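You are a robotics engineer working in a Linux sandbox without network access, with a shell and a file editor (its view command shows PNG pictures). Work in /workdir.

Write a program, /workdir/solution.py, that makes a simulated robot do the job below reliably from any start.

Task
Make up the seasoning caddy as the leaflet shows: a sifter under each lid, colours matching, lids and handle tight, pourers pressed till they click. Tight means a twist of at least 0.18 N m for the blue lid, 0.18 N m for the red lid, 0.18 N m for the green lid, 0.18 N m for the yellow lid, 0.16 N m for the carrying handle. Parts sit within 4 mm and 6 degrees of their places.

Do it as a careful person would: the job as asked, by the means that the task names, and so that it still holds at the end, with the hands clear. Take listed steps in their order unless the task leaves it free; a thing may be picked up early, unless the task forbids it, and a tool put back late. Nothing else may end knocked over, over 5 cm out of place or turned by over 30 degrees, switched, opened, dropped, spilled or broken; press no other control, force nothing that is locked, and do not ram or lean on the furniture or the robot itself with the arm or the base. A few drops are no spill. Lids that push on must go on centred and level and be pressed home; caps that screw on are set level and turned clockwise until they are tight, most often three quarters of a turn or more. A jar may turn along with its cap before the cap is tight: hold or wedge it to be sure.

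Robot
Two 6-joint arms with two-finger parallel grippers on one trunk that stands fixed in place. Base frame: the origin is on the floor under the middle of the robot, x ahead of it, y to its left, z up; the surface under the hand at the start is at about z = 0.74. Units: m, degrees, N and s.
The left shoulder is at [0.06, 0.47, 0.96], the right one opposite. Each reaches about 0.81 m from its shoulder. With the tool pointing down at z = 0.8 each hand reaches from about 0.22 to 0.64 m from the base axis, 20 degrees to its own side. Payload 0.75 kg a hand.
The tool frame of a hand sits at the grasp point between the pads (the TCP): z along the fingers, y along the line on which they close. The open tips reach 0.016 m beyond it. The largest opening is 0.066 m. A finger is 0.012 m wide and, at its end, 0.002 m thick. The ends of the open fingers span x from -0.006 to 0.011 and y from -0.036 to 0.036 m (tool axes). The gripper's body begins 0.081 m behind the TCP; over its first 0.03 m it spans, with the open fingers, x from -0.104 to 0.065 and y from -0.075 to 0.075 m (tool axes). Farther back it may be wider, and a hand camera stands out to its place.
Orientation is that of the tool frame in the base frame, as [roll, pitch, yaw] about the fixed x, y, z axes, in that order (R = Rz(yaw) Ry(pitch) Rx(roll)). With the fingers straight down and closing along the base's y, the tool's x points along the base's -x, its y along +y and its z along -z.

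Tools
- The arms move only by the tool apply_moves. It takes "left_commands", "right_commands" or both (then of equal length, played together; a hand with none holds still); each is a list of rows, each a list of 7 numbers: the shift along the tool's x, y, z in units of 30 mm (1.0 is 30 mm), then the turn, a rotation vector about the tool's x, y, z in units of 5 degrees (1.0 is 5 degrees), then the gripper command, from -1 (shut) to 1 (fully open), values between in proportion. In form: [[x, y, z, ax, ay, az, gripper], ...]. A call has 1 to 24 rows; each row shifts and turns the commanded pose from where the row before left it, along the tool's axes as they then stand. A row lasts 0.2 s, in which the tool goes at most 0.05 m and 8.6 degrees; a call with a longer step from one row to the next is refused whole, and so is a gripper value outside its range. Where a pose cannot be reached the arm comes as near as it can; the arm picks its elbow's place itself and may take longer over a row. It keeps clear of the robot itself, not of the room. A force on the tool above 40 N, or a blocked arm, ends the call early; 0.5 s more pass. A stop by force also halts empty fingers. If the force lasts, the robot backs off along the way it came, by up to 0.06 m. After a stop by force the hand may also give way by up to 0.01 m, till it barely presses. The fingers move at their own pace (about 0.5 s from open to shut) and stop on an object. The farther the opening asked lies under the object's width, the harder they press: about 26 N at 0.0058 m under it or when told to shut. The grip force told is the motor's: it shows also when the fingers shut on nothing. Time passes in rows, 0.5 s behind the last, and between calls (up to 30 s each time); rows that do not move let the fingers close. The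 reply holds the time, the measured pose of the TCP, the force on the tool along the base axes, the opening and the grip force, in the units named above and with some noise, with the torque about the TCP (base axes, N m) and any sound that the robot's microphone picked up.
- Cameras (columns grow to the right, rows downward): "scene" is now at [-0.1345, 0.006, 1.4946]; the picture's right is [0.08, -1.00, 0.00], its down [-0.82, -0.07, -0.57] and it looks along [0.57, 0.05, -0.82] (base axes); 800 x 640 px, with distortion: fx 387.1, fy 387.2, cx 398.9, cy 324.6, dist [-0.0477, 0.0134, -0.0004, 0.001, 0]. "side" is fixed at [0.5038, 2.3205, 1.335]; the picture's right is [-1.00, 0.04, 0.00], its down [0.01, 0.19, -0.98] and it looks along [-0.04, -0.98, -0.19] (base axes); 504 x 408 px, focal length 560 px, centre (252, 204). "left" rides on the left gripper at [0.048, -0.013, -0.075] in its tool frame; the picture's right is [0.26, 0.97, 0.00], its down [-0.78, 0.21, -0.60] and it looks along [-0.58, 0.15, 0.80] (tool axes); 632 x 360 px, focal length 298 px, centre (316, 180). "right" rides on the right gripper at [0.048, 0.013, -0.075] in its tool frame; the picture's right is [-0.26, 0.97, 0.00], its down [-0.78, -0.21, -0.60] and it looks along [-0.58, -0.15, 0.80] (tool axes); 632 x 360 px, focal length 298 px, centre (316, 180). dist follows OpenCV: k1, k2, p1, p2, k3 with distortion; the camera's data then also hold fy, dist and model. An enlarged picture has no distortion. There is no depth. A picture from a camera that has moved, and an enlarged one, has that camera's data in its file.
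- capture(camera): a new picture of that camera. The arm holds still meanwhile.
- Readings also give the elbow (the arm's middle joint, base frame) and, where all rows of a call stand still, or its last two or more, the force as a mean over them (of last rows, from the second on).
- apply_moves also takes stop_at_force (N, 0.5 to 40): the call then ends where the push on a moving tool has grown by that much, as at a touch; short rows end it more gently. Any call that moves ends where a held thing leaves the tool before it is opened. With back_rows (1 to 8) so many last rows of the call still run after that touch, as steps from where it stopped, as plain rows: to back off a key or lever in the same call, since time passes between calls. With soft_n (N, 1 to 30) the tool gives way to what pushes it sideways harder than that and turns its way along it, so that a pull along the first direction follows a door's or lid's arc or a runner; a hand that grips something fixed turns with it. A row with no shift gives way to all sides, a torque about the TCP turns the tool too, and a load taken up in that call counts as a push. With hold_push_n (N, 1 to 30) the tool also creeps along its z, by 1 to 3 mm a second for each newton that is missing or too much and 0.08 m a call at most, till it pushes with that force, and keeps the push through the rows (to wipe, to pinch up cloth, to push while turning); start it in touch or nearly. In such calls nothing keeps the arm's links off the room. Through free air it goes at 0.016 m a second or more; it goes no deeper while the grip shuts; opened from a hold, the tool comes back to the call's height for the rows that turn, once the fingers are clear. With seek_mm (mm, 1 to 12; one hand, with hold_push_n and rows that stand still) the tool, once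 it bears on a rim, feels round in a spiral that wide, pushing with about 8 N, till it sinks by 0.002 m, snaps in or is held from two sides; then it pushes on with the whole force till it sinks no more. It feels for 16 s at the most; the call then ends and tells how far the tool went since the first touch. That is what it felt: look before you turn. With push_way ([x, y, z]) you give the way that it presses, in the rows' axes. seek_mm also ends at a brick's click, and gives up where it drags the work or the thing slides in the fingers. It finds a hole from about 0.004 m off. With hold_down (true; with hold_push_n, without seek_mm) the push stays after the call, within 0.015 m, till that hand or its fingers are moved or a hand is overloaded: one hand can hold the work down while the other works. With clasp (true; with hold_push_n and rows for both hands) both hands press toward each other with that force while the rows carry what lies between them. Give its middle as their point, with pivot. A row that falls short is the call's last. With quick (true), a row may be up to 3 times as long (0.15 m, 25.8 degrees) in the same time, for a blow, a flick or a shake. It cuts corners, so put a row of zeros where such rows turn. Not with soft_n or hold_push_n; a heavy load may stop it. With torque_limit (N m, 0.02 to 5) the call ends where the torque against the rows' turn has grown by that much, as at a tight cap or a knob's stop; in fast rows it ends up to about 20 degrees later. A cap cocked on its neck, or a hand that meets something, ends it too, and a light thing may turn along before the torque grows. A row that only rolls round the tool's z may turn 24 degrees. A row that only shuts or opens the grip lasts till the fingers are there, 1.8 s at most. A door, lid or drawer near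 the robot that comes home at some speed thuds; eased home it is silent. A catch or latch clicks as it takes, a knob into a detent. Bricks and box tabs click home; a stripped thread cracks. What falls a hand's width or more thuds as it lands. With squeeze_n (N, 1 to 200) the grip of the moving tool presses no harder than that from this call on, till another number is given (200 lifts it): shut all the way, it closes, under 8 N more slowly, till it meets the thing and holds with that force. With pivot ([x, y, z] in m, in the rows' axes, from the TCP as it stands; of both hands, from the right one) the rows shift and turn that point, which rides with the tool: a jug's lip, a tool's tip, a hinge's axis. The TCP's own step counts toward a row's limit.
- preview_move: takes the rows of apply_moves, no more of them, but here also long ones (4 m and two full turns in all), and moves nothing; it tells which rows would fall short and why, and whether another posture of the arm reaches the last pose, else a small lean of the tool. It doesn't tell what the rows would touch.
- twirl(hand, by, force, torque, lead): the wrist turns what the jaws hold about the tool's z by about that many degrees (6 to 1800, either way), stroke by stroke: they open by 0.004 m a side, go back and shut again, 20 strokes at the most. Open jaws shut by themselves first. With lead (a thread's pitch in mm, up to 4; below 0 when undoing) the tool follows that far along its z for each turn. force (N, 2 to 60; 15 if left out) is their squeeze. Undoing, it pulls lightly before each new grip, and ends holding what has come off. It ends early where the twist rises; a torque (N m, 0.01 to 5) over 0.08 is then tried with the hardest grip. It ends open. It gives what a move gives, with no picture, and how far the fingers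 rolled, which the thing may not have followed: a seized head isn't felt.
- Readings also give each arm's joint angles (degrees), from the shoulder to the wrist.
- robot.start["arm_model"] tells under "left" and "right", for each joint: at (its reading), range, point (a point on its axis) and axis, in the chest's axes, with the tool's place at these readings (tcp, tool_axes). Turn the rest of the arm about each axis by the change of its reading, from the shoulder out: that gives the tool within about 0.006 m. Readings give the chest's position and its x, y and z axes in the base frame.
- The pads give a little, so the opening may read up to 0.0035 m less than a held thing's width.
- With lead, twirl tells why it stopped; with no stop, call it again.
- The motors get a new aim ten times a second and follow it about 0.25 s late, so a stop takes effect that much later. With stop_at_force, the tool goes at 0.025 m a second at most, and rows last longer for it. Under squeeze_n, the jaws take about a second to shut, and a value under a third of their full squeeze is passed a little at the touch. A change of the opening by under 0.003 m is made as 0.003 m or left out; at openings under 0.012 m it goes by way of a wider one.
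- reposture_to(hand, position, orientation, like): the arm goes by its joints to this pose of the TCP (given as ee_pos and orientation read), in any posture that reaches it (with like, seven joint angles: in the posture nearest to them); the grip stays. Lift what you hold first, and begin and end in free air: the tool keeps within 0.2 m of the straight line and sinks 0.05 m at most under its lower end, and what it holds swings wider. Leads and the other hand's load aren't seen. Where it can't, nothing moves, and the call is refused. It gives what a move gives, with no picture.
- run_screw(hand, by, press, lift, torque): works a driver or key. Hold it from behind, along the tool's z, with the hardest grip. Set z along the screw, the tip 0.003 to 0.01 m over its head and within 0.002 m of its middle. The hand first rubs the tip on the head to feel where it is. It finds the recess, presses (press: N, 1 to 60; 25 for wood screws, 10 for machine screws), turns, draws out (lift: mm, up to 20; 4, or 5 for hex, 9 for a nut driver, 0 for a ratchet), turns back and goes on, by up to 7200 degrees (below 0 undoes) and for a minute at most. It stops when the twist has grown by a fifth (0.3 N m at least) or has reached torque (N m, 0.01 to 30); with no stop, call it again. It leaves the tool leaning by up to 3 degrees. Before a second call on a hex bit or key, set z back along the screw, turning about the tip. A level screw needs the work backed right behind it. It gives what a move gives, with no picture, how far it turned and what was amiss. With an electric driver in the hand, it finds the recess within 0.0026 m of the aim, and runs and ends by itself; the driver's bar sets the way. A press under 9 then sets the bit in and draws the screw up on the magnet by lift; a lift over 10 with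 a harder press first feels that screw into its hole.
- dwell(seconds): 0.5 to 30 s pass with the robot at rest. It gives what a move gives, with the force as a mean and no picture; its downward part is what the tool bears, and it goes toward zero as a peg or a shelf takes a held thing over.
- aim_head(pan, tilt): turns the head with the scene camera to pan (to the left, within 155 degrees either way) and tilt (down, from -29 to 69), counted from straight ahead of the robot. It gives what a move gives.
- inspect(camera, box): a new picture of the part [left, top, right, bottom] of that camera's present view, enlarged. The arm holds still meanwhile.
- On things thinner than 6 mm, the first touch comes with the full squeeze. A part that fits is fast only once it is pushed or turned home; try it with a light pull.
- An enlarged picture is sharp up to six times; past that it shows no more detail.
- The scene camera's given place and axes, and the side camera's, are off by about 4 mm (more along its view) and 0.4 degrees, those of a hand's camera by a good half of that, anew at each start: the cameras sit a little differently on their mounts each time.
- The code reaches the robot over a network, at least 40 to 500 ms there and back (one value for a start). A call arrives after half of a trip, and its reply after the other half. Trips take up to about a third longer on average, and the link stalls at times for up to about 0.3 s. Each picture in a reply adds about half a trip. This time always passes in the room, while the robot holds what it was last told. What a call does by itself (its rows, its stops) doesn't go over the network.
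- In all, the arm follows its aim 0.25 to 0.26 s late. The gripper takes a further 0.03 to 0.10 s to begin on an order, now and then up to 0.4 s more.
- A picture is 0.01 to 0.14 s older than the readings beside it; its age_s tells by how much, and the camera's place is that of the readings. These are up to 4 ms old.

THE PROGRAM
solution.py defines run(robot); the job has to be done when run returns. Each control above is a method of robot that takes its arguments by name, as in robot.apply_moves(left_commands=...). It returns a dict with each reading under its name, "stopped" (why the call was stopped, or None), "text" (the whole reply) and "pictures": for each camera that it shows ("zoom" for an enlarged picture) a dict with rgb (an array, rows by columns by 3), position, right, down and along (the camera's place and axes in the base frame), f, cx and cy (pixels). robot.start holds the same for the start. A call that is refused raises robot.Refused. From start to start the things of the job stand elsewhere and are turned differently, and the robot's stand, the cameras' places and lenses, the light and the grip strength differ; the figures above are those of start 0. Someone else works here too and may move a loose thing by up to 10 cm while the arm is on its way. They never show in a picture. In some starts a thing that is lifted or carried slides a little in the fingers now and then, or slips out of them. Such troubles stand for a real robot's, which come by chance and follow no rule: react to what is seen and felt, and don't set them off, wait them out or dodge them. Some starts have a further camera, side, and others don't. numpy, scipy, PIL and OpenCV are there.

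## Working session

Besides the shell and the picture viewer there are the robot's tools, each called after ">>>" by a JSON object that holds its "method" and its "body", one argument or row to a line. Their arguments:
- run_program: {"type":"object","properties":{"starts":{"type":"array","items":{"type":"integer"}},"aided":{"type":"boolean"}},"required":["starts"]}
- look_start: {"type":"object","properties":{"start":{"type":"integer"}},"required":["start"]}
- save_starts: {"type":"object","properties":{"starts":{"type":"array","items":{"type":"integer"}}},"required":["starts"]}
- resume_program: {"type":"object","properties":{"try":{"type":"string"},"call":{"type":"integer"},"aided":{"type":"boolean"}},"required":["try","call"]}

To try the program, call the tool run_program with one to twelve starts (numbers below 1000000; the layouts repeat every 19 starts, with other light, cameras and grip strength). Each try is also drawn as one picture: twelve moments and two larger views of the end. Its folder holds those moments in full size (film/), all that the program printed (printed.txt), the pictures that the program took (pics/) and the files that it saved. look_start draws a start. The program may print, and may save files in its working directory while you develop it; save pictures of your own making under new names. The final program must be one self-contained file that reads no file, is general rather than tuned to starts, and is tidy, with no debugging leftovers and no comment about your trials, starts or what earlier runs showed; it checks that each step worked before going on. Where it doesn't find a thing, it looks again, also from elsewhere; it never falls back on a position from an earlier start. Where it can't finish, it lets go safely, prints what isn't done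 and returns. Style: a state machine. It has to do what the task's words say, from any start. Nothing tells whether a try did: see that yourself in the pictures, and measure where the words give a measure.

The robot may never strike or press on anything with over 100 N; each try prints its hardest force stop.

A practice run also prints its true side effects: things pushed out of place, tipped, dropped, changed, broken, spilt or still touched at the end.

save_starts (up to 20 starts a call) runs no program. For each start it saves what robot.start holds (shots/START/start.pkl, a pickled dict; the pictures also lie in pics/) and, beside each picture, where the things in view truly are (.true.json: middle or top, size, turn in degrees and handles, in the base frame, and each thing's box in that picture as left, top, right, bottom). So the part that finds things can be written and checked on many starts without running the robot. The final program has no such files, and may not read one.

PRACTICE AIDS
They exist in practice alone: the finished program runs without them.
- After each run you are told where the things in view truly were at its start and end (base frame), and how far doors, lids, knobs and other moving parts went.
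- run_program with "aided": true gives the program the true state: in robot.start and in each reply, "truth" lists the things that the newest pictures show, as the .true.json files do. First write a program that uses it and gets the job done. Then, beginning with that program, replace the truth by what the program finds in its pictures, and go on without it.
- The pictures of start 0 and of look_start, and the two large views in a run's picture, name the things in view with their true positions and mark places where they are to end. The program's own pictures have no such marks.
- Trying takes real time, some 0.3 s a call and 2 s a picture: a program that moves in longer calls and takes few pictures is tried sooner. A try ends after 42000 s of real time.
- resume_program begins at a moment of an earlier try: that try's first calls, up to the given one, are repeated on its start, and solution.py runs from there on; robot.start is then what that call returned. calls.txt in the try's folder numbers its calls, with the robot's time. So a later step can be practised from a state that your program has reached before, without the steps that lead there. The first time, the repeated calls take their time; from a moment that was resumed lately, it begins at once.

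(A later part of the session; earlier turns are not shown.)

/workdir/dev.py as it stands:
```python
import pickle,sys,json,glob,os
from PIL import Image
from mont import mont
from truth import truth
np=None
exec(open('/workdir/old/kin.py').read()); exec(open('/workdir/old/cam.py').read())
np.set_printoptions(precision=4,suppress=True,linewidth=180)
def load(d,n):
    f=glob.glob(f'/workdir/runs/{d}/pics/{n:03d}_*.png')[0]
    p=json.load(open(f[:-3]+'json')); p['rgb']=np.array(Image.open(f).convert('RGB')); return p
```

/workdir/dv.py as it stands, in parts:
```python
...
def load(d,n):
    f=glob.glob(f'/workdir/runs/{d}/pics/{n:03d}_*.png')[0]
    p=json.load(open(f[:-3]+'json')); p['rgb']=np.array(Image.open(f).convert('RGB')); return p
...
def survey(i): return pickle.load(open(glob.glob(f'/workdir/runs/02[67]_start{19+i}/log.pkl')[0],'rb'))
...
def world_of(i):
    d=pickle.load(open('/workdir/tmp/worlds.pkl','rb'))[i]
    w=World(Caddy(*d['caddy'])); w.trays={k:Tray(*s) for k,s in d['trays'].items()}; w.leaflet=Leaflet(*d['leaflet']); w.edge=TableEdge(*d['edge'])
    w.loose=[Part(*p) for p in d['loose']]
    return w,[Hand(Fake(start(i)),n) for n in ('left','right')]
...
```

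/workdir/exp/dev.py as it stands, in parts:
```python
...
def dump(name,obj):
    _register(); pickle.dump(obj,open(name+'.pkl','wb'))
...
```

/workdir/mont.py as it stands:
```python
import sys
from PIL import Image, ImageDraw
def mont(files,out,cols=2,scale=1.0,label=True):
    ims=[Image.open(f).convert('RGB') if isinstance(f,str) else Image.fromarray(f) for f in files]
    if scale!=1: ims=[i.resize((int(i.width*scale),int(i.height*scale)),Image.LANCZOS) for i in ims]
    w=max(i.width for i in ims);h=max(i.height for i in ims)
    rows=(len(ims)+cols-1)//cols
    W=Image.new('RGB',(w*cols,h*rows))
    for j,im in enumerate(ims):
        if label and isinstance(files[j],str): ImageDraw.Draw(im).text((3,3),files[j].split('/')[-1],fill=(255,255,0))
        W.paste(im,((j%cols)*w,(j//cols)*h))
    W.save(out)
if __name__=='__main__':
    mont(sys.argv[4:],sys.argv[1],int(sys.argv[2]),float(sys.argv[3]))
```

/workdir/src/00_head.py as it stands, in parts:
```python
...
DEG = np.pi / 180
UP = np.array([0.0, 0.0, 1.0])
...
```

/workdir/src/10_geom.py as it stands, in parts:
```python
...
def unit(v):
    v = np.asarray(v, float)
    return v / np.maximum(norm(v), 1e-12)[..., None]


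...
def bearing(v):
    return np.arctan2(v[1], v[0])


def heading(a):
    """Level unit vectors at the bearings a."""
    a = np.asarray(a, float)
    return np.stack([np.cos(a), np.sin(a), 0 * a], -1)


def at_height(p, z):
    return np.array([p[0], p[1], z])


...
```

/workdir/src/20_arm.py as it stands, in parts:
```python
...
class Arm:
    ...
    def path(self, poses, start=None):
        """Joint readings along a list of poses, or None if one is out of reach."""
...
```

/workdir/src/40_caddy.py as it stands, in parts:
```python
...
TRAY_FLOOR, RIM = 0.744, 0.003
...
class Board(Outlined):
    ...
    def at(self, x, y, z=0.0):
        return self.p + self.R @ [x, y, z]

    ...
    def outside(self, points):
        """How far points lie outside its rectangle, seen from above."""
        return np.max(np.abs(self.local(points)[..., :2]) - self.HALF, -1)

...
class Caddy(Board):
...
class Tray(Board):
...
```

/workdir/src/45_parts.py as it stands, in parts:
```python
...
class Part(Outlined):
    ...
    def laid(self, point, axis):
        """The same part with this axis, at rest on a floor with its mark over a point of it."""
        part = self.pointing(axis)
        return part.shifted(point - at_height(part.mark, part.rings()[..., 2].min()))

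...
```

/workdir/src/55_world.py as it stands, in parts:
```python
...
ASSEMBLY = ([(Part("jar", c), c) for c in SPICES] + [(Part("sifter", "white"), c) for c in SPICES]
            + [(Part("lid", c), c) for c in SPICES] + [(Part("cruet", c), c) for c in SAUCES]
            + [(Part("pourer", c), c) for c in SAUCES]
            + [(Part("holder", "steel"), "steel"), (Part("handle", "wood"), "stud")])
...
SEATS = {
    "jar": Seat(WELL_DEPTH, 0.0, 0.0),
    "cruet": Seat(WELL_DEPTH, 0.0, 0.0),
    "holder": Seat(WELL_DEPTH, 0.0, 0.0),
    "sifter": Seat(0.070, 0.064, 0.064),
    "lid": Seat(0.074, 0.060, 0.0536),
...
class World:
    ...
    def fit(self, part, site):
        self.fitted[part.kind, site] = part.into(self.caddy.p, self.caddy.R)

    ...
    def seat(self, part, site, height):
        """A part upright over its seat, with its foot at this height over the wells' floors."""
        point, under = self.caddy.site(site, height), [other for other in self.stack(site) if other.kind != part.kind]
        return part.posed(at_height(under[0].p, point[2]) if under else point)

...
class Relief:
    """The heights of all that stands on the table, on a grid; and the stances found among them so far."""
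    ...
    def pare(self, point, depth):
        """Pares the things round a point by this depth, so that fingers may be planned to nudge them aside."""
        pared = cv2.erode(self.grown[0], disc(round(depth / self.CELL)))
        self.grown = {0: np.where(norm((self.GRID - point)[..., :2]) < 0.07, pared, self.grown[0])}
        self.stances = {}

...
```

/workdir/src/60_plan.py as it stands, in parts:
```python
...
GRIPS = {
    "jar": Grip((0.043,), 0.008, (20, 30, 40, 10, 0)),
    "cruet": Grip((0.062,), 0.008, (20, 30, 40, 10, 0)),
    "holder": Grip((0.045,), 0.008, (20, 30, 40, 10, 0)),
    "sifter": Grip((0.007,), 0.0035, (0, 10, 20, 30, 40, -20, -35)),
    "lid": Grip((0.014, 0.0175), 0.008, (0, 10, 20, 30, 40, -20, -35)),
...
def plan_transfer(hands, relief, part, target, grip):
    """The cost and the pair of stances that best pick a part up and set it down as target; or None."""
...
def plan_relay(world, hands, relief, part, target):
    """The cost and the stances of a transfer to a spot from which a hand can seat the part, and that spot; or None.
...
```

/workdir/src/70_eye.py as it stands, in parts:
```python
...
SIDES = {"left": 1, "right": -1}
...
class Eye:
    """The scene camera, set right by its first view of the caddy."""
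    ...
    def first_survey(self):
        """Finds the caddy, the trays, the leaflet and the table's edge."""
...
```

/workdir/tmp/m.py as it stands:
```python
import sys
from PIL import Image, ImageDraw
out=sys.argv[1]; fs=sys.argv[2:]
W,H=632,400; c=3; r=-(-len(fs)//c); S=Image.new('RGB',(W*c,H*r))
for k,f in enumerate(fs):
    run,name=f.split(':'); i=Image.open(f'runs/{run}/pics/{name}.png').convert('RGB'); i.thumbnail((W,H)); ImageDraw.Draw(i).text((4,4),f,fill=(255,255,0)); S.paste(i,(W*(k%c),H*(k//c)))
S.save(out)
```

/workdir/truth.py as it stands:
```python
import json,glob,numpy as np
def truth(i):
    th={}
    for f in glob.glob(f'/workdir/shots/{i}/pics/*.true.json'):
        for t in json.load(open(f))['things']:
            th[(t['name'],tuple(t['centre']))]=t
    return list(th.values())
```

View /workdir/tmp/b.png

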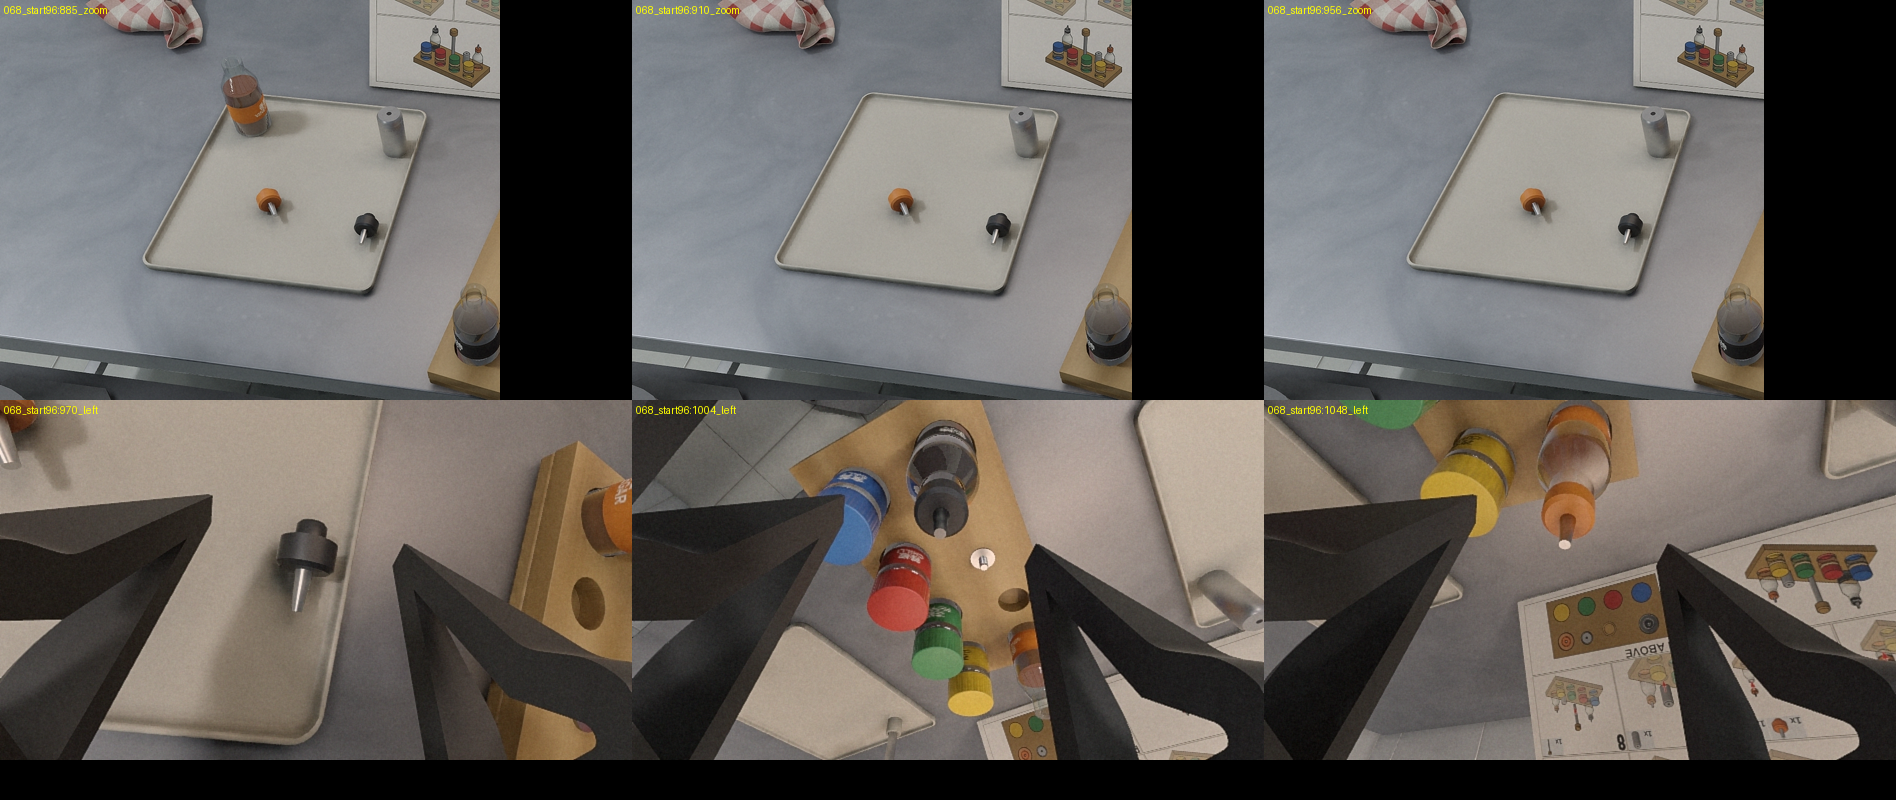

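View /workdir/tmp/a.png

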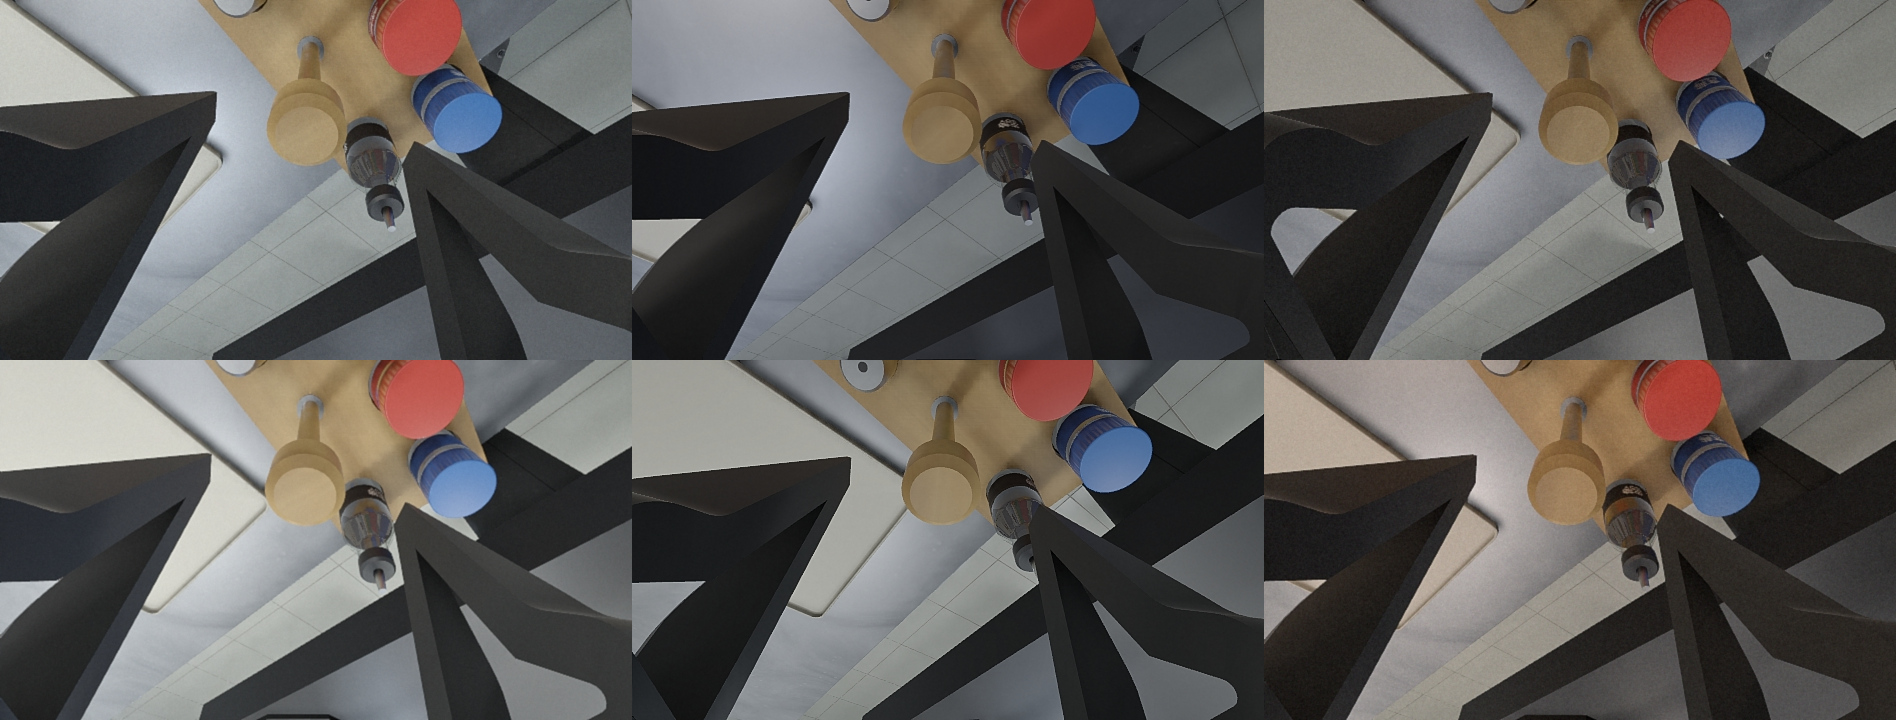

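```bash
cd /workdir && cat dv.py; cat t8.py; sed -n 1,130p src/60_plan.py
```

```text
import pickle,sys,json,glob,os,time
from PIL import Image
from mont import mont
from truth import truth
for _f in sorted(glob.glob('/workdir/src/*.py')): exec(compile(open(_f).read(),_f,'exec'))
np.set_printoptions(precision=4,suppress=True,linewidth=180)
def load(d,n):
    f=glob.glob(f'/workdir/runs/{d}/pics/{n:03d}_*.png')[0]
    p=json.load(open(f[:-3]+'json')); p['rgb']=np.array(Image.open(f).convert('RGB')); return p
class Fake:
    def __init__(s,start): s.start=start
def start(i): return pickle.load(open(f'/workdir/shots/{i}/start.pkl','rb'))
def dots(im,px,col=(255,0,255),r=0):
    for u in np.asarray(px).reshape(-1,2):
        if np.all(np.abs(u)<5000): cv2.circle(im,(int(round(u[0])),int(round(u[1]))),r,col,-1)
    return im

import types
def unpickle(path):
    m=types.ModuleType('<run_path>'); g=dict(globals())
    for f in ('exp/dev.py',): exec(open('/workdir/'+f).read(),g)
    m.__dict__.update(g); sys.modules['<run_path>']=m
    return pickle.load(open(glob.glob('/workdir/runs/'+path)[0],'rb'))
def sheet(ims,out='tmp/a.png',cols=3):
    h=max(i.shape[0] for i in ims); w=max(i.shape[1] for i in ims)
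    ims=[np.pad(np.clip(i,0,255).astype(np.uint8),((0,h-i.shape[0]),(0,w-i.shape[1]),(0,0))) for i in ims]
    ims=ims+[ims[0]*0]*(-len(ims)%cols)
    Image.fromarray(np.vstack([np.hstack(ims[k:k+cols]) for k in range(0,len(ims),cols)])).save(out)
def img(v,k=1): return np.ascontiguousarray(np.clip(v.rgb*k,0,255).astype(np.uint8))
def plane(v,o,u,w,ur,wr,mm=4,k=1,grid=10):
    """resample view on the plane o+a*u+b*w (mm ranges), with a grid"""
    a=np.arange(ur[0],ur[1],1/mm); b=np.arange(wr[1],wr[0],-1/mm)
    P=o+(a[None,:,None]*u+b[:,None,None]*w)*1e-3
    im=np.ascontiguousarray(np.clip(sample(v.rgb,v.project(P))*k,0,255).astype(np.uint8))
    for x in range(-300,300,grid):
        for y in range(-300,300,grid):
            c=(int(round((x-ur[0])*mm)),int(round((wr[1]-y)*mm))); cv2.circle(im,c,2 if x==0 or y==0 else 1,(255,0,255) if (x%50 and y%50) else (0,255,255),-1)
    return im
def overlay(v,part,half=None,size=360,reach=3):
    c=v.project(part.at(part.height/2)); half=half or int(v.scale(part.p)*max(.045,part.height*.62)); k=size/(2*half)
    M=np.array([[k,0,size/2-k*c[0]],[0,k,size/2-k*c[1]]]); im=cv2.warpAffine(img(v),M,(size,size),flags=cv2.INTER_CUBIC)
    T=lambda px: px*k+M[:,2]
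    for g in part.edges(v.p): dots(im,T(v.project(g[0])),(0,255,255),1)
    dots(im,T(part.trace(v,reach)[1]),(255,0,255),1)
    return im
def survey(i): return pickle.load(open(glob.glob(f'/workdir/runs/02[67]_start{19+i}/log.pkl')[0],'rb'))
def views_of(i,true=False):
    """survey views of layout i, corrected on the caddy"""
    L=survey(i); pic=L['scene']
    v=View(pic,gain=ROOM_GREY/np.median(pic['rgb'].reshape(-1,3),0))
    cad=search_caddy(v,np.array([.47,.07]),0.25,np.arange(0,360,3)*DEG); gain=BAMBOO/cad.colour(v)
    z=View(L['middle'],gain=gain); cad,sh=fit_board(z,cad,(0.008,0.006,0.004,0.002))
    if true:
        t=[t for t in L['truth'] if 'caddy' in t['name']][0]; z0=z; c2=Caddy(*t['centre'][:2],cad.yaw)
        z2,e,sh2=register(z.moved(np.r_[0,0,0,c2.p-cad.p],cad.p),c2); cad=c2
    else: z2,e,sh2=register(z,cad)
    out={}
    for k in ('scene','left','middle','right'):
        out[k]=w=View(L[k],gain=gain); w.p=z2.p; w.R=z2.R
    return out,cad,L['truth'],sh2
def world_of(i):
    d=pickle.load(open('/workdir/tmp/worlds.pkl','rb'))[i]
    w=World(Caddy(*d['caddy'])); w.trays={k:Tray(*s) for k,s in d['trays'].items()}; w.leaflet=Leaflet(*d['leaflet']); w.edge=TableEdge(*d['edge'])
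    w.loose=[Part(*p) for p in d['loose']]
    return w,[Hand(Fake(start(i)),n) for n in ('left','right')]
def plot(w,path=(),size=1.6):
    r=Relief(w); im=np.uint8(np.clip((r.grown[0]-.735)*2500,0,255))[:420,150:750][::-1,::-1]
    im=np.ascontiguousarray(cv2.cvtColor(im,cv2.COLOR_GRAY2RGB))
    T=lambda p: np.int32(np.stack([599-((p[...,1]+.9)/.002-150),419-p[...,0]/.002],-1))
    cv2.polylines(im,[T(np.array([w.edge.at(0,-.6),w.edge.at(0,.6)]))],False,(0,0,255),1)
    for k,c in enumerate(path):
        if k%4==0 or k==len(path)-1: cv2.polylines(im,[T(np.array([c.at(x,y) for x,y in((.15,.075),(-.15,.075),(-.15,-.075),(.15,-.075))]))],True,(255,0,0) if k==len(path)-1 else (0,160,0),1)
    if path: dots(im,T(np.array([path[-1].site(n,0) for n in SPICES])),(255,255,0),3)
    return im[:340]
def follows(run):
    f=open(glob.glob(f'/workdir/runs/{run}*/follow.pkl')[0],'rb'); L=[]
    while True:
        try: L.append(pickle.load(f))
        except EOFError: return L
def hand_view(run,ck,hand,png):
    """the view of a hand at a checkpoint, from a saved picture"""
    job=unpickle(f'{run}*/ck_{ck}.pkl'); h=[h for h in job.hands if h.name==hand][0]
    f=glob.glob(f'/workdir/runs/{run}*/pics/{png}')[0]; p=json.load(open(f[:-3]+'json')); p['rgb']=np.array(Image.open(f).convert('RGB'))
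    v=View(p,h.camera(),h.gain); h.hide_fingers(v); return job,h,v

def kept(path):
    d=unpickle(path[len('/workdir/runs/'):] if path.startswith('/') else path); v=d['view']
    raw=cv2.imdecode(v.raw,1); w=View.__new__(View); w.__dict__.update(v.__dict__); w.raw=raw; w.rgb=raw*np.float32(d['gain'])
    w.hidden=np.float32(np.unpackbits(v.hidden)[:raw.shape[0]*raw.shape[1]].reshape(raw.shape[:2])); d['view']=w
    for k,p in d.items():
        if type(p).__name__=='Part': d[k]=Part(p.kind,p.colour,p.p,p.axis)
    return d
def picture_at(run,call):
    """the picture file of a call"""
    d=glob.glob(f'/workdir/runs/{run}*')[0]; calls=[int(l.split()[0]) for l in open(d+'/calls.txt') if l.split()[-1] in('capture','inspect')]
    pics=sorted(glob.glob(d+'/pics/*.png'),key=lambda f:int(os.path.basename(f).split('_')[0])); pics=[p for p in pics if int(os.path.basename(p).split('_')[0])>0]
    return dict(zip(calls[::-1],pics[::-1]))[call]
def load_view(run,ck,call,hand):
    """held part at the place checkpoint ck, view at a later call"""
    job=unpickle(f'{run}*/ck_{ck}.pkl'); h=[h for h in job.hands if h.name==hand][0]
    f=picture_at(run,call); p=json.load(open(f[:-3]+'json')); p['rgb']=np.array(Image.open(f).convert('RGB'))
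    h.q=[x for x in follows(run) if x['n']<call and x['hand']==hand][-1]['q']
    class R:
        def capture(s,camera): return dict(pictures={camera:p})
    H=Hand.__new__(Hand); H.__dict__.update(h.__dict__); H.robot=R(); H.held=Part(h.held.kind,h.held.colour,h.held.p,h.held.axis)
    return job,H,H.look()
def hand_views(run,lo=0,hi=1e9):
    """(call, job, hand, view) for each hand picture of a run, with the world of the checkpoint before it"""
    d=glob.glob(f'/workdir/runs/{run}*')[0]; calls=[int(l.split()[0]) for l in open(d+'/calls.txt') if l.split()[-1] in('capture','inspect')]
    pics=sorted(glob.glob(d+'/pics/*.png'),key=lambda f:int(os.path.basename(f).split('_')[0])); pics=[p for p in pics if int(os.path.basename(p).split('_')[0])>0]
    cks=sorted(int(f.split('_')[-1][:-4]) for f in glob.glob(d+'/ck_*.pkl')); F=follows(run); cur=None
    for n,f in sorted(zip(calls[::-1],pics[::-1])):
        name=f.split('_')[-1][:-4]
        if name not in('left','right') or n<cks[0] or not lo<=n<=hi: continue
        ck=max(c for c in cks if c<n)
        if ck!=cur: job=unpickle(f'{run}*/ck_{ck}.pkl'); cur=ck
        h=[h for h in job.hands if h.name==name][0]; p=json.load(open(f[:-3]+'json')); p['rgb']=np.array(Image.open(f).convert('RGB'))
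        H=Hand.__new__(Hand); H.__dict__.update(h.__dict__); last=[x for x in F if x['n']<n and x['hand']==name][-1]; H.q=last['q']
        H.robot=types.SimpleNamespace(capture=lambda camera:dict(pictures={camera:p}))
        H.held=h.held and last['held'] and Part(h.held.kind,h.held.colour,h.held.p,h.held.axis); H.width=h.width if H.held else OPEN
        yield n,fresh(job.world),H,H.look()
def fresh(w):
    P=lambda p:Part(p.kind,p.colour,p.p,p.axis)
    W=World(Caddy(*w.caddy.state)); W.trays={k:Tray(*t.state) for k,t in w.trays.items()}; W.leaflet=Leaflet(*w.leaflet.state); W.edge=TableEdge(*w.edge.state)
    W.loose=[P(p) for p in w.loose]; W.fitted={k:P(p) for k,p in w.fitted.items()}; return W
def tile_at(run,call,job):
    f=picture_at(run,call); p=json.load(open(f[:-3]+'json')); p['rgb']=np.array(Image.open(f).convert('RGB'))
    return View(p,job.eye.pose,job.eye.gain)
def last_job(run,call=1e9):
    cks=sorted(int(f.split('_')[-1][:-4]) for f in glob.glob(f'/workdir/runs/{run}*/ck_*.pkl'))
    return unpickle(f'{run}*/ck_{max(c for c in cks if c<=call)}.pkl')
def shade(v): 
    w=copy.copy(v); w.rgb=v.rgb*(1-.4*v.hidden[...,None]); return w
@functools.cache
def pic_of(run):
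    """call number -> picture number"""
    calls=[int(l.split()[0]) for l in open(f'/workdir/runs/{run}/calls.txt') if 'capture' in l or 'inspect' in l]
    pics=sorted(int(os.path.basename(f).split('_')[0]) for f in glob.glob(f'/workdir/runs/{run}/pics/*.png'))
    return dict(zip(calls,[p for p in pics if p]))
from dv import *
def d(s): return '%s%d/%.0f'%(s.hand.name[0],round(s.grasp.angle/DEG),s.cost)+('h%.0f'%(s.grasp.height*1e3) if HH else '')
HH=False
def route(w,hand,part,a,b,tgt,others):
    rel=Relief(w,[part]); hand.q=a.q; hand.held=part.into(a.p,a.R)
    r=plan_route(hand,rel,hand.solve(a.p+.03*UP,a.R,a.q),hand.solve(b.p+.03*UP,b.R,b.q),width_at(part,a.grasp.height),others); hand.held=None
    return '' if r else '!ROUTE'
def dry(i,show=('jar','cruet','holder'),tight=False):
    w,hands=world_of(i); path=plan_slide(w)
    if path: w.caddy=path[-1]
    t0=time.time(); line=[]
    for p,site in ASSEMBLY:
        S=SEATS[p.kind]; tgt=w.seat(p,site,S.rest); opts=[l for l in w.loose if (l.kind,l.colour)==(p.kind,p.colour)]
        if not opts: line.append('?'+str(p)); w.fit(w.seat(p,site,S.home),site); continue
        best=None
        for part in opts:
            rel=Relief(w,[part]); t=plan_transfer(hands,rel,part,tgt,GRIPS[part.kind])
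            if t and (best is None or t[0]<best[0][0]): best=(t,part)
        s=p.kind[0]+site[0]+':'
        if best:
            t,part=best; s+=d(t[1])+'>%.0f'%t[2].cost+route(w,t[1].hand,part,t[1],t[2],tgt,np.array([[0,0,3.]]))
            if viewpoint(Relief(w),t[1],part.mark,clearance(part,t[1])) is None: s+='!VIEW'
            if t[0]>8: s+='!'
        else:
            for part in opts:
                rel=Relief(w,[part]); r=plan_relay(w,hands,rel,part,tgt)
                if r: break
            s+='RELAY %s %.0f'%(d(r[1]),r[0]) if r else '!NONE'
        w.loose.remove(part); w.fit(w.seat(p,site,S.home),site)
        rel=Relief(w,[k for k in w.fitted if k[1]==site])
        if p.kind in('lid','handle') and tight:
            run=plan_stroke(hands,rel,tgt); s+=' S%sx%d'%(d(run[0]),len(run)) if run else ' !STROKE'
        if p.kind=='lid' and tight:
            tt=plan_tightening(hands,rel,w.on_caddy('jar',site),w.on_caddy('lid',site)); s+=' T%s,%s=%.0f'%(d(tt[1]),d(tt[2][0]),tt[0]) if tt else ' !TIGHT'
        if p.kind=='pourer' and tight:
            o=plan_pick(hands,rel,w.on_caddy('pourer',site),PRESS); s+=' P'+d(o[0]) if o else ' !PRESS'
        if p.kind in show or '!' in s or 'RELAY' in s: line.append(s)
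    print(i,' '.join(line),'%.0fs'%(time.time()-t0),flush=True)
if __name__=='__main__':
    for i in eval(sys.argv[1]): dry(i,*map(eval,sys.argv[2:]))


# ---------------------------------------------------------------- planning

# How a part is gripped: at which heights along it, how far the fingertips reach past its axis there,
# and at which angles in degrees between the fingers and that axis. The best choices come first.
Grip = namedtuple("Grip", "heights overlap angles")
GRIPS = {
    "jar": Grip((0.043,), 0.008, (20, 30, 40, 10, 0)),
    "cruet": Grip((0.062,), 0.008, (20, 30, 40, 10, 0)),
    "holder": Grip((0.045,), 0.008, (20, 30, 40, 10, 0)),
    "sifter": Grip((0.007,), 0.0035, (0, 10, 20, 30, 40, -20, -35)),
    "lid": Grip((0.014, 0.0175), 0.008, (0, 10, 20, 30, 40, -20, -35)),
    "pourer": Grip((0.016,), 0.005, (30, 45, 20, 55, 65, 75, 90, -45, -55, -65)),
    "handle": Grip((0.133,), 0.008, (-70, -60, -80, -90, -100, 0, 10)),
}
# Further grips that serve to move a part to another spot.
RELAY_GRIPS = GRIPS | {
    "handle": Grip((0.09, 0.11, 0.06, 0.035), 0.004, (90, 75, 105, 60, 120, -90, -75, -105, -60, -120)),
}
# A fallen part is gripped near its middle if there is room, at whatever angle lets the hand turn it up again.
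ANY_ANGLE = (45, 30, 60, 15, -45, -30, -60, 75, 90, -75, 105, -105, 120, -120, 135, -135, 150, -150, 180)
FALLEN_GRIPS = {
    "jar": Grip((0.037, 0.022, 0.01), 0.006, ANY_ANGLE),
    "cruet": Grip((0.045, 0.064, 0.025), 0.006, ANY_ANGLE),
    "holder": Grip((0.033, 0.048, 0.015), 0.006, ANY_ANGLE),
    "lid": Grip((0.012,), 0.006, ANY_ANGLE),
    "sifter": Grip((0.007, 0.003), 0.002, ANY_ANGLE),
}
JAR_HOLD = Grip((0.027, 0.024), 0.007, (50, 57, 64))
TURNS = {"lid": Grip((0.014,), 0.008, (0, 10, 20, 30)), "handle": Grip((0.134,), 0.008, (0, 10, 20))}
PRESS = Grip((0.022,), 0.0, (0, 10, 20, 30))
TIGHTEN = Grip((0.016, 0.018), 0.007, (20, 30, 40, 50))
# Walls beside the caddy's wells that the fingers can pinch: middle, direction and thickness.
Wall = namedtuple("Wall", "x y yaw width")
WALLS = [Wall(x, -0.038, 90 * DEG, 0.0236) for x in (0.0, -0.072, 0.072)] + [Wall(0.05, 0.0656, 0.0, 0.0188)]
# Where both hands reach all of the caddy: near the robot, lengthwise, its jars toward the right hand.
WORK_POSE, WORK_LEEWAY = np.array([0.38, 0.08, -8 * DEG]), np.array([0.025, 0.025, 6 * DEG])

# The bearings in which a part may be laid down.
YAWS = np.arange(0, 360, 60) * DEG

Grasp = namedtuple("Grasp", "height overlap angle")
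Stance = namedtuple("Stance", "cost hand grasp p R q opening")


def grasps(grip):
    return [Grasp(height, grip.overlap, angle * DEG) for height in grip.heights for angle in grip.angles]


def grasp_point(part, grasp, R):
    """Where the TCP lies when the tool, with the axes R, grips the part so."""
    return part.at(grasp.height) - R @ [FINGER_X, 0, TIP - grasp.overlap]


def clearance(part, stance):
    """How far a hand must rise from a stance for its fingertips to be well over the part."""
    return part.rings()[..., 2].max() + 0.018 - (stance.p + TIP * stance.R[:, 2])[2]


def grasp_axes(part, grasp, spin):
    frame = np.eye(3) if part.upright else rot_z(bearing(part.axis)) @ rot_y(np.pi / 2)
    return between(frame[:, 2], part.axis) @ frame @ hand_axes(spin, grasp.angle)


def strain(q):
    """What speaks against a posture: an arm near its stretch, and a wrist near its limits."""
    limits = np.r_[q[2] - 45 * DEG, q[4] - 22 * DEG, 112 * DEG - q[4], 70 * DEG - abs(q[3]), 140 * DEG - abs(q[5])]
    return np.maximum(-limits, 0) @ [0.15, 0.15, 0.1, 0.02, 0.02] / DEG


def crowding(relief, points, margins=(0.012, 0.008, 0.006, 0.004, 0.002), costs=(0, 0.3, 0.8, 2, 6)):
    """What speaks against having these points where they are; infinite if they touch something."""
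    return next((cost for margin, cost in zip(margins, costs) if relief.clears(points, margin)), np.inf)


def finger_crowding(relief, point, points):
    """The crowding of fingers that grip at a point. Where there is no other way, they may brush a tray's rim."""
    past = relief.past_rim(point, points)
    cost = crowding(relief, points) if past < 0 else np.inf
    if cost == np.inf and -0.006 < past < RIM / 2 and points[:, 2].min() > TRAY_FLOOR + 0.002:
        return 12 + 1000 * past + crowding(relief, np.maximum(points, (-1, -1, Tray.LEVEL + 0.002)))
    return cost


def stance_at(hand, relief, part, grasp, R, rise, near=WRIST_DOWN):
    """The stance in which a hand with the axes R grips a part and can rise straight up; None if it cannot."""
    p, R = hand.placing(part.p, R, part.axis) if hand.held else (grasp_point(part, grasp, R), R)
    q = hand.solve(p, R, near, 2 * DEG)
    top = None if q is None else hand.solve(p + rise * UP, R, q, 0.5 * DEG)
    if top is None:
        return None
    cost = strain(q) + crowding(relief, hand.body(q) - 0.005 * UP, (0.024, 0.016, 0.01), (0, 0.5, 2))
    cost += 3 * sum(alike(R, axes) for axes in hand.mishaps)
    width = width_at(part, grasp.height)
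    best = (np.inf, None)
    for gap, penalty in ((0.016, 0), (0.011, 0.6), (0.007, 2)):
        if cost + penalty < best[0]:
            points = p + fingers(width + gap) @ R.T + 0.001 * UP
            best = min(best, (cost + penalty + finger_crowding(relief, part.at(grasp.height), points), width + gap),
                       key=lambda option: option[0])
    return Stance(best[0], hand, grasp, p, R, q, best[1]) if best[1] else None


def stances(hand, relief, part, grasp, rise, step=10 * DEG):
    """The stances for a grasp all round a part, best first."""
    key, found = (hand, part, grasp, rise, step), []
    if key in relief.stances:
        return relief.stances[key]
    for spin in np.arange(0, 2 * np.pi, step):
        R = grasp_axes(part, grasp, spin)
        # Fingers that close level, or nearly, keep a lying part from rolling away.
        roll = abs(np.arcsin(R[2, 1]))
        stance = roll < 35 * DEG and (part.upright or R[2, 2] < 0) and stance_at(hand, relief, part, grasp, R, rise)
        if stance:
            found.append(stance._replace(cost=stance.cost + 4 * roll + 0.2 * abs(stance.q[5])))
    return relief.stances.setdefault(key, sorted(found, key=lambda stance: stance.cost))


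def awkwardness(grip, grasp):
    """What speaks against a grasp wherever it is made: how far down it stands among the grip's choices."""
    return 0.4 * grip.angles.index(round(grasp.angle / DEG)) + 0.8 * grip.heights.index(grasp.height)


def plan_pick(hands, relief, part, grip):
    """Stances in which to take hold of a part, best first."""
    found = [stance._replace(cost=stance.cost + awkwardness(grip, grasp))
             for hand in hands for grasp in grasps(grip) for stance in stances(hand, relief, part, grasp, 0.04)[:2]]
    return sorted(found, key=lambda stance: stance.cost)
```

```bash
cd /workdir && python3 tmp/m.py tmp/b.png 068_start90:1020_zoom 068_start90:1024_right 068_start90:1044_zoom 067_start88:178_zoom 067_start88:190_zoom 067_start86:1026_left 068_start91:068_zoom 068_start91:084_zoom 068_start92:069_zoom 068_start92:085_zoom 068_start90:1047_right 068_start90:1056_right; sed -n 960,990p runs/068_start90/calls.txt | tr '\n' ';'
```

```text
960 1969.6 s inspect;961 1976.0 s apply_moves;962 1977.9 s apply_moves;963 1978.2 s capture;964 1979.7 s apply_moves;965 1980.9 s apply_moves;966 1982.3 s apply_moves;967 1983.4 s apply_moves;968 1984.5 s apply_moves;969 1986.2 s apply_moves;970 1987.4 s apply_moves;971 1988.6 s reposture_to;972 1989.6 s apply_moves;973 1991.1 s apply_moves;974 1997.1 s apply_moves;975 1998.2 s apply_moves;976 1999.2 s apply_moves;977 2000.6 s apply_moves;978 2001.9 s apply_moves;979 2003.1 s apply_moves;980 2008.5 s apply_moves;981 2009.5 s reposture_to;982 2010.5 s reposture_to;983 2010.9 s inspect;984 2011.4 s inspect;985 2017.5 s apply_moves;986 2017.8 s capture;987 2022.5 s apply_moves;988 2023.6 s apply_moves;989 2025.0 s apply_moves;990 2026.0 s apply_moves;
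```

View /workdir/tmp/b.png

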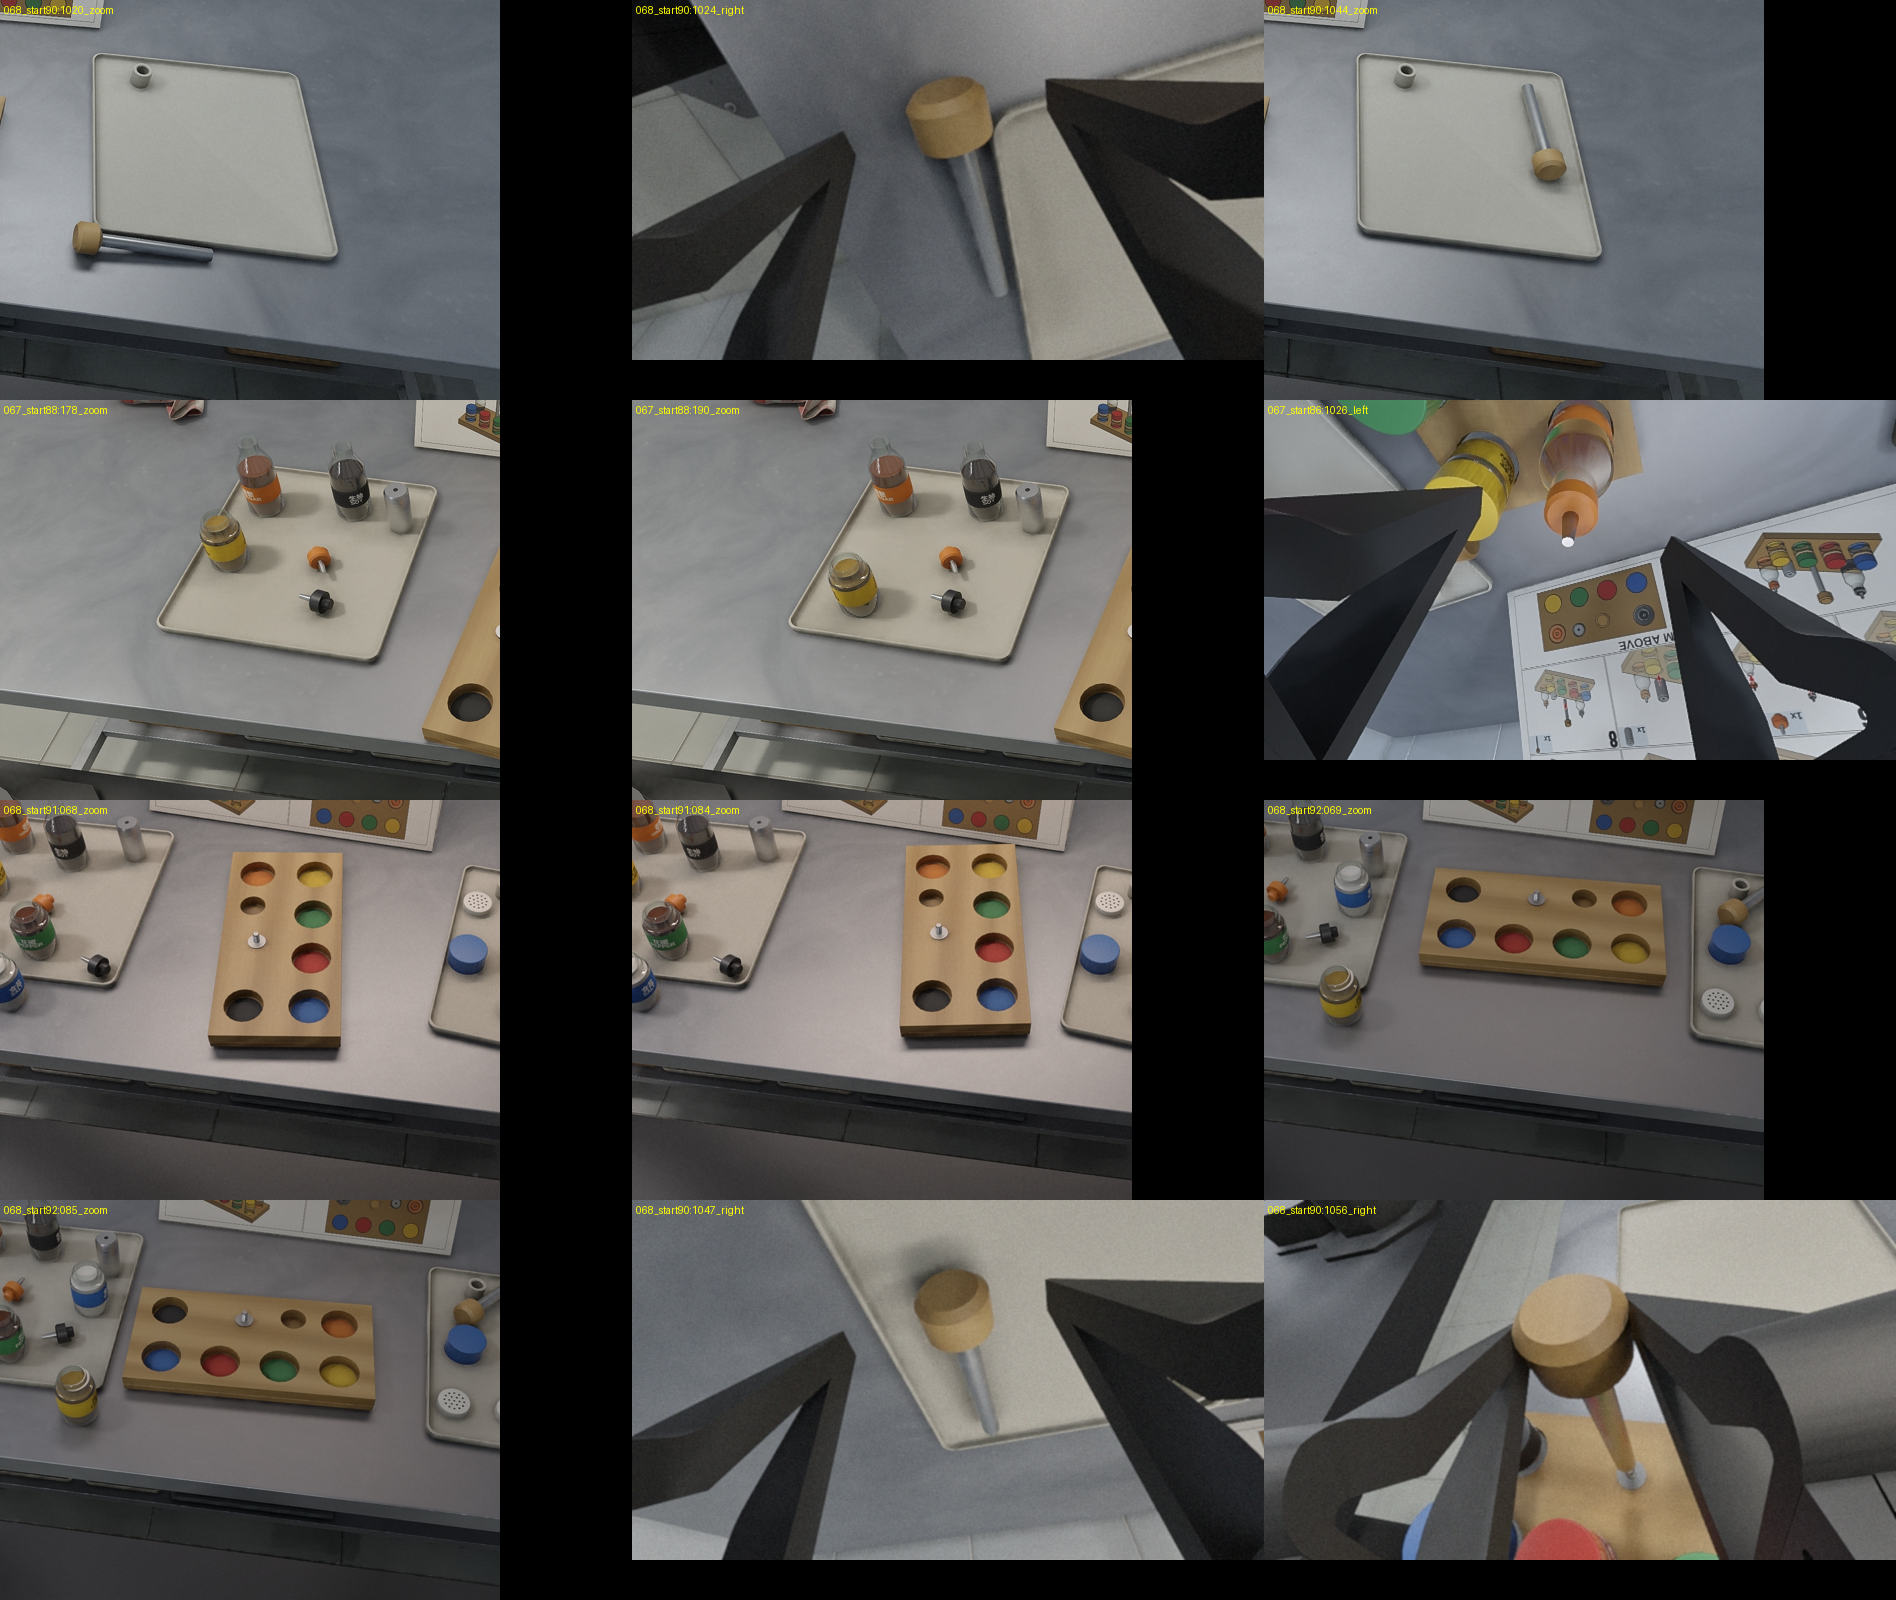

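```bash
cd /workdir && cat > t110.py <<'E'
from dv import *
class Replay:
    def __init__(s,run,ns): s.run,s.ns=run,list(ns)
    def aim_head(s,**k): pass
    def capture(s,camera): return dict(pictures={camera:load(s.run,s.ns.pop(0))})
    def inspect(s,camera,box): return dict(pictures=dict(zoom=load(s.run,s.ns.pop(0))))
def nums(run): return sorted((int(os.path.basename(f).split('_')[0]),f.split('_')[-1][:-4]) for f in glob.glob(f'runs/{run}/pics/*.png'))
def plans(w,hands,part,site):
    tgt=w.seat(part,site,SEATS[part.kind].rest)
    t=plan_transfer(hands,Relief(w,[part]),part,tgt,GRIPS[part.kind])
    if t: return 'T%d/%.0f'%(round(t[1].grasp.angle/DEG),t[1].cost)
    for nudge in (0,.006,.012):
        r=Relief(w,[part]); r.pare(part.middle,nudge); t=plan_relay(w,hands,r,part,tgt)
        if t: return 'R%d/%.0f'%(round(t[1].grasp.angle/DEG),t[1].cost)+'n'*(nudge>0)
    return 'NONE'
if __name__=='__main__':
    run='068_start96'; ns=[n for n,k in nums(run) if n and k in('scene','zoom')]
    eye=Eye(Replay(run,ns)); w=eye.first_survey(); eye.survey(w,SIDES); hands=world_of(1)[1]
    bp=lambda:[p for p in w.loose if str(p)=='black pourer'][0]
    say=lambda tag:print(tag,bp().at(.015),bp().axis,'outside %.1f'%(w.trays['left'].outside(bp().at(.015))*1e3),plans(w,hands,bp(),'black'))
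    w.caddy=Caddy(.391,.077,-9*DEG); w.loose=[p for p in w.loose if p.kind in('pourer','holder','handle')]
    for p,s in ASSEMBLY[:14]: w.fit(w.seat(p,s,SEATS[p.kind].home),s)
    say('first')
    for pair in ((885,886),(910,911),(966,967)):
        eye.robot.ns=list(pair); eye.survey(w,['left']); say(pair)
    pickle.dump(w,open('tmp/w96.pkl','wb'))
    print(RIM,Tray.LEVEL,TRAY_FLOOR)
    P=bp(); tray=w.trays['left']; out=unit(np.array([tray.outside(P.at(.015)+e*1e-3)-tray.outside(P.at(.015)) for e in np.eye(3)]))
    for tip in (-28,-13,0,13):
        for yaw in (0,20,-20,45,180):
            row=[]
            for d in range(-24,-11,2):
                c=P.at(.015)+out*(d*1e-3-tray.outside(P.at(.015))); ax=heading(bearing(np.cross(out,UP))+yaw*DEG)+np.tan(tip*DEG)*UP
                row.append(plans(w,hands,P.laid(at_height(c,TRAY_FLOOR),ax),'black') if not w.loose.remove(bp()) else ''); w.loose.append(P)
            print(tip,yaw,*['%-9s'%r for r in row],flush=True)
E
python3 t110.py; grep -n "def fingers" -A16 src/*.py
```

```text
first [0.4221 0.2792 0.7569] [-0.9996 -0.0292  0.0067] outside -22.9 T45/2
(885, 886) [0.4221 0.2818 0.7567] [-0.9995 -0.0312  0.0043] outside -25.4 T45/3
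(910, 911) [0.4232 0.2823 0.7556] [-0.9994 -0.0292 -0.0163] outside -25.9 T45/3
(966, 967) [0.424  0.2827 0.7544] [-0.9994 -0.0283 -0.0181] outside -26.3 T90/4
0.003 0.751 0.744
-28 0 T90/14    T90/15    T90/17    NONE      T75/4     T75/4     T75/4    
-28 20 T75/3     T75/3     T75/3     T75/3     T75/3     T75/3     T75/3    
-28 -20 T75/5     T75/5     T75/5     T75/5     T75/5     T75/5     T75/5    
-28 45 T90/5     T90/5     T90/5     T90/5     T90/5     T90/7     T90/7    
-28 180 NONE      NONE      NONE      NONE      NONE      NONE      NONE     
-13 0 T55/3     T55/3     T55/3     T55/3     T55/3     T55/3     T55/3    
-13 20 T55/3     T55/3     T55/3     T55/3     T55/3     T55/3     T55/3    
-13 -20 T90/4     T90/4     T90/3     T90/4     T90/4     T90/4     T90/4    
-13 45 T90/3     T90/3     T90/3     T90/3     T90/3     T90/3     T90/3    
-13 180 T90/3     T90/3     T90/3     T90/3     T90/3     T90/3     T90/3    
0 0 T45/3     T45/3     T45/3     T45/3     T45/3     T45/3     T45/2    
0 20 T45/2     T45/2     T45/2     T45/2     T45/2     T45/2     T45/2    
0 -20 T75/4     T75/4     T75/4     T75/4     T75/4     T75/4     T75/4    
0 45 T75/3     T75/3     T75/3     T75/3     T75/3     T75/3     T75/3    
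0 180 T75/3     T75/3     T75/3     T75/3     T75/3     T75/3     T75/3    
13 0 T30/2     T30/2     T30/2     T30/2     T30/2     T30/2     T30/2    
13 20 T30/2     T30/2     T45/1     T45/1     T45/1     T45/1     T45/1    
13 -20 T65/3     T65/3     T65/3     T65/3     T65/3     T65/3     T65/3    
13 45 T65/2     T65/2     T65/2     T65/2     T65/2     T65/2     T65/2    
13 180 T65/2     T65/2     T65/2     T65/2     T65/2     T65/2     T65/2    
src/50_hand.py:34:def fingers(opening):
src/50_hand.py-35-    return np.vstack([finger_points(opening, 1), finger_points(opening, -1)])
src/50_hand.py-36-
src/50_hand.py-37-
src/50_hand.py-38-class Hand(Arm):
src/50_hand.py-39-    """An arm with its camera."""
src/50_hand.py-40-
src/50_hand.py-41-    def __init__(self, robot, name):
src/50_hand.py-42-        super().__init__(robot, name)
src/50_hand.py-43-        self.gain = None
src/50_hand.py-44-        self.sightings = []
src/50_hand.py-45-        self.held = self.grasp = None
src/50_hand.py-46-        self.mishaps = []
src/50_hand.py-47-        self.picture_offset = self.pose_in(robot.start["pictures"][name])[0] - chain(self.q)[0]
src/50_hand.py-48-        self.rest = self.solve(np.array([0.22, -0.66 * self.side, 1.05]), hand_axes(-50 * DEG * self.side))
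src/50_hand.py-49-
src/50_hand.py-50-    def body(self, q):
```

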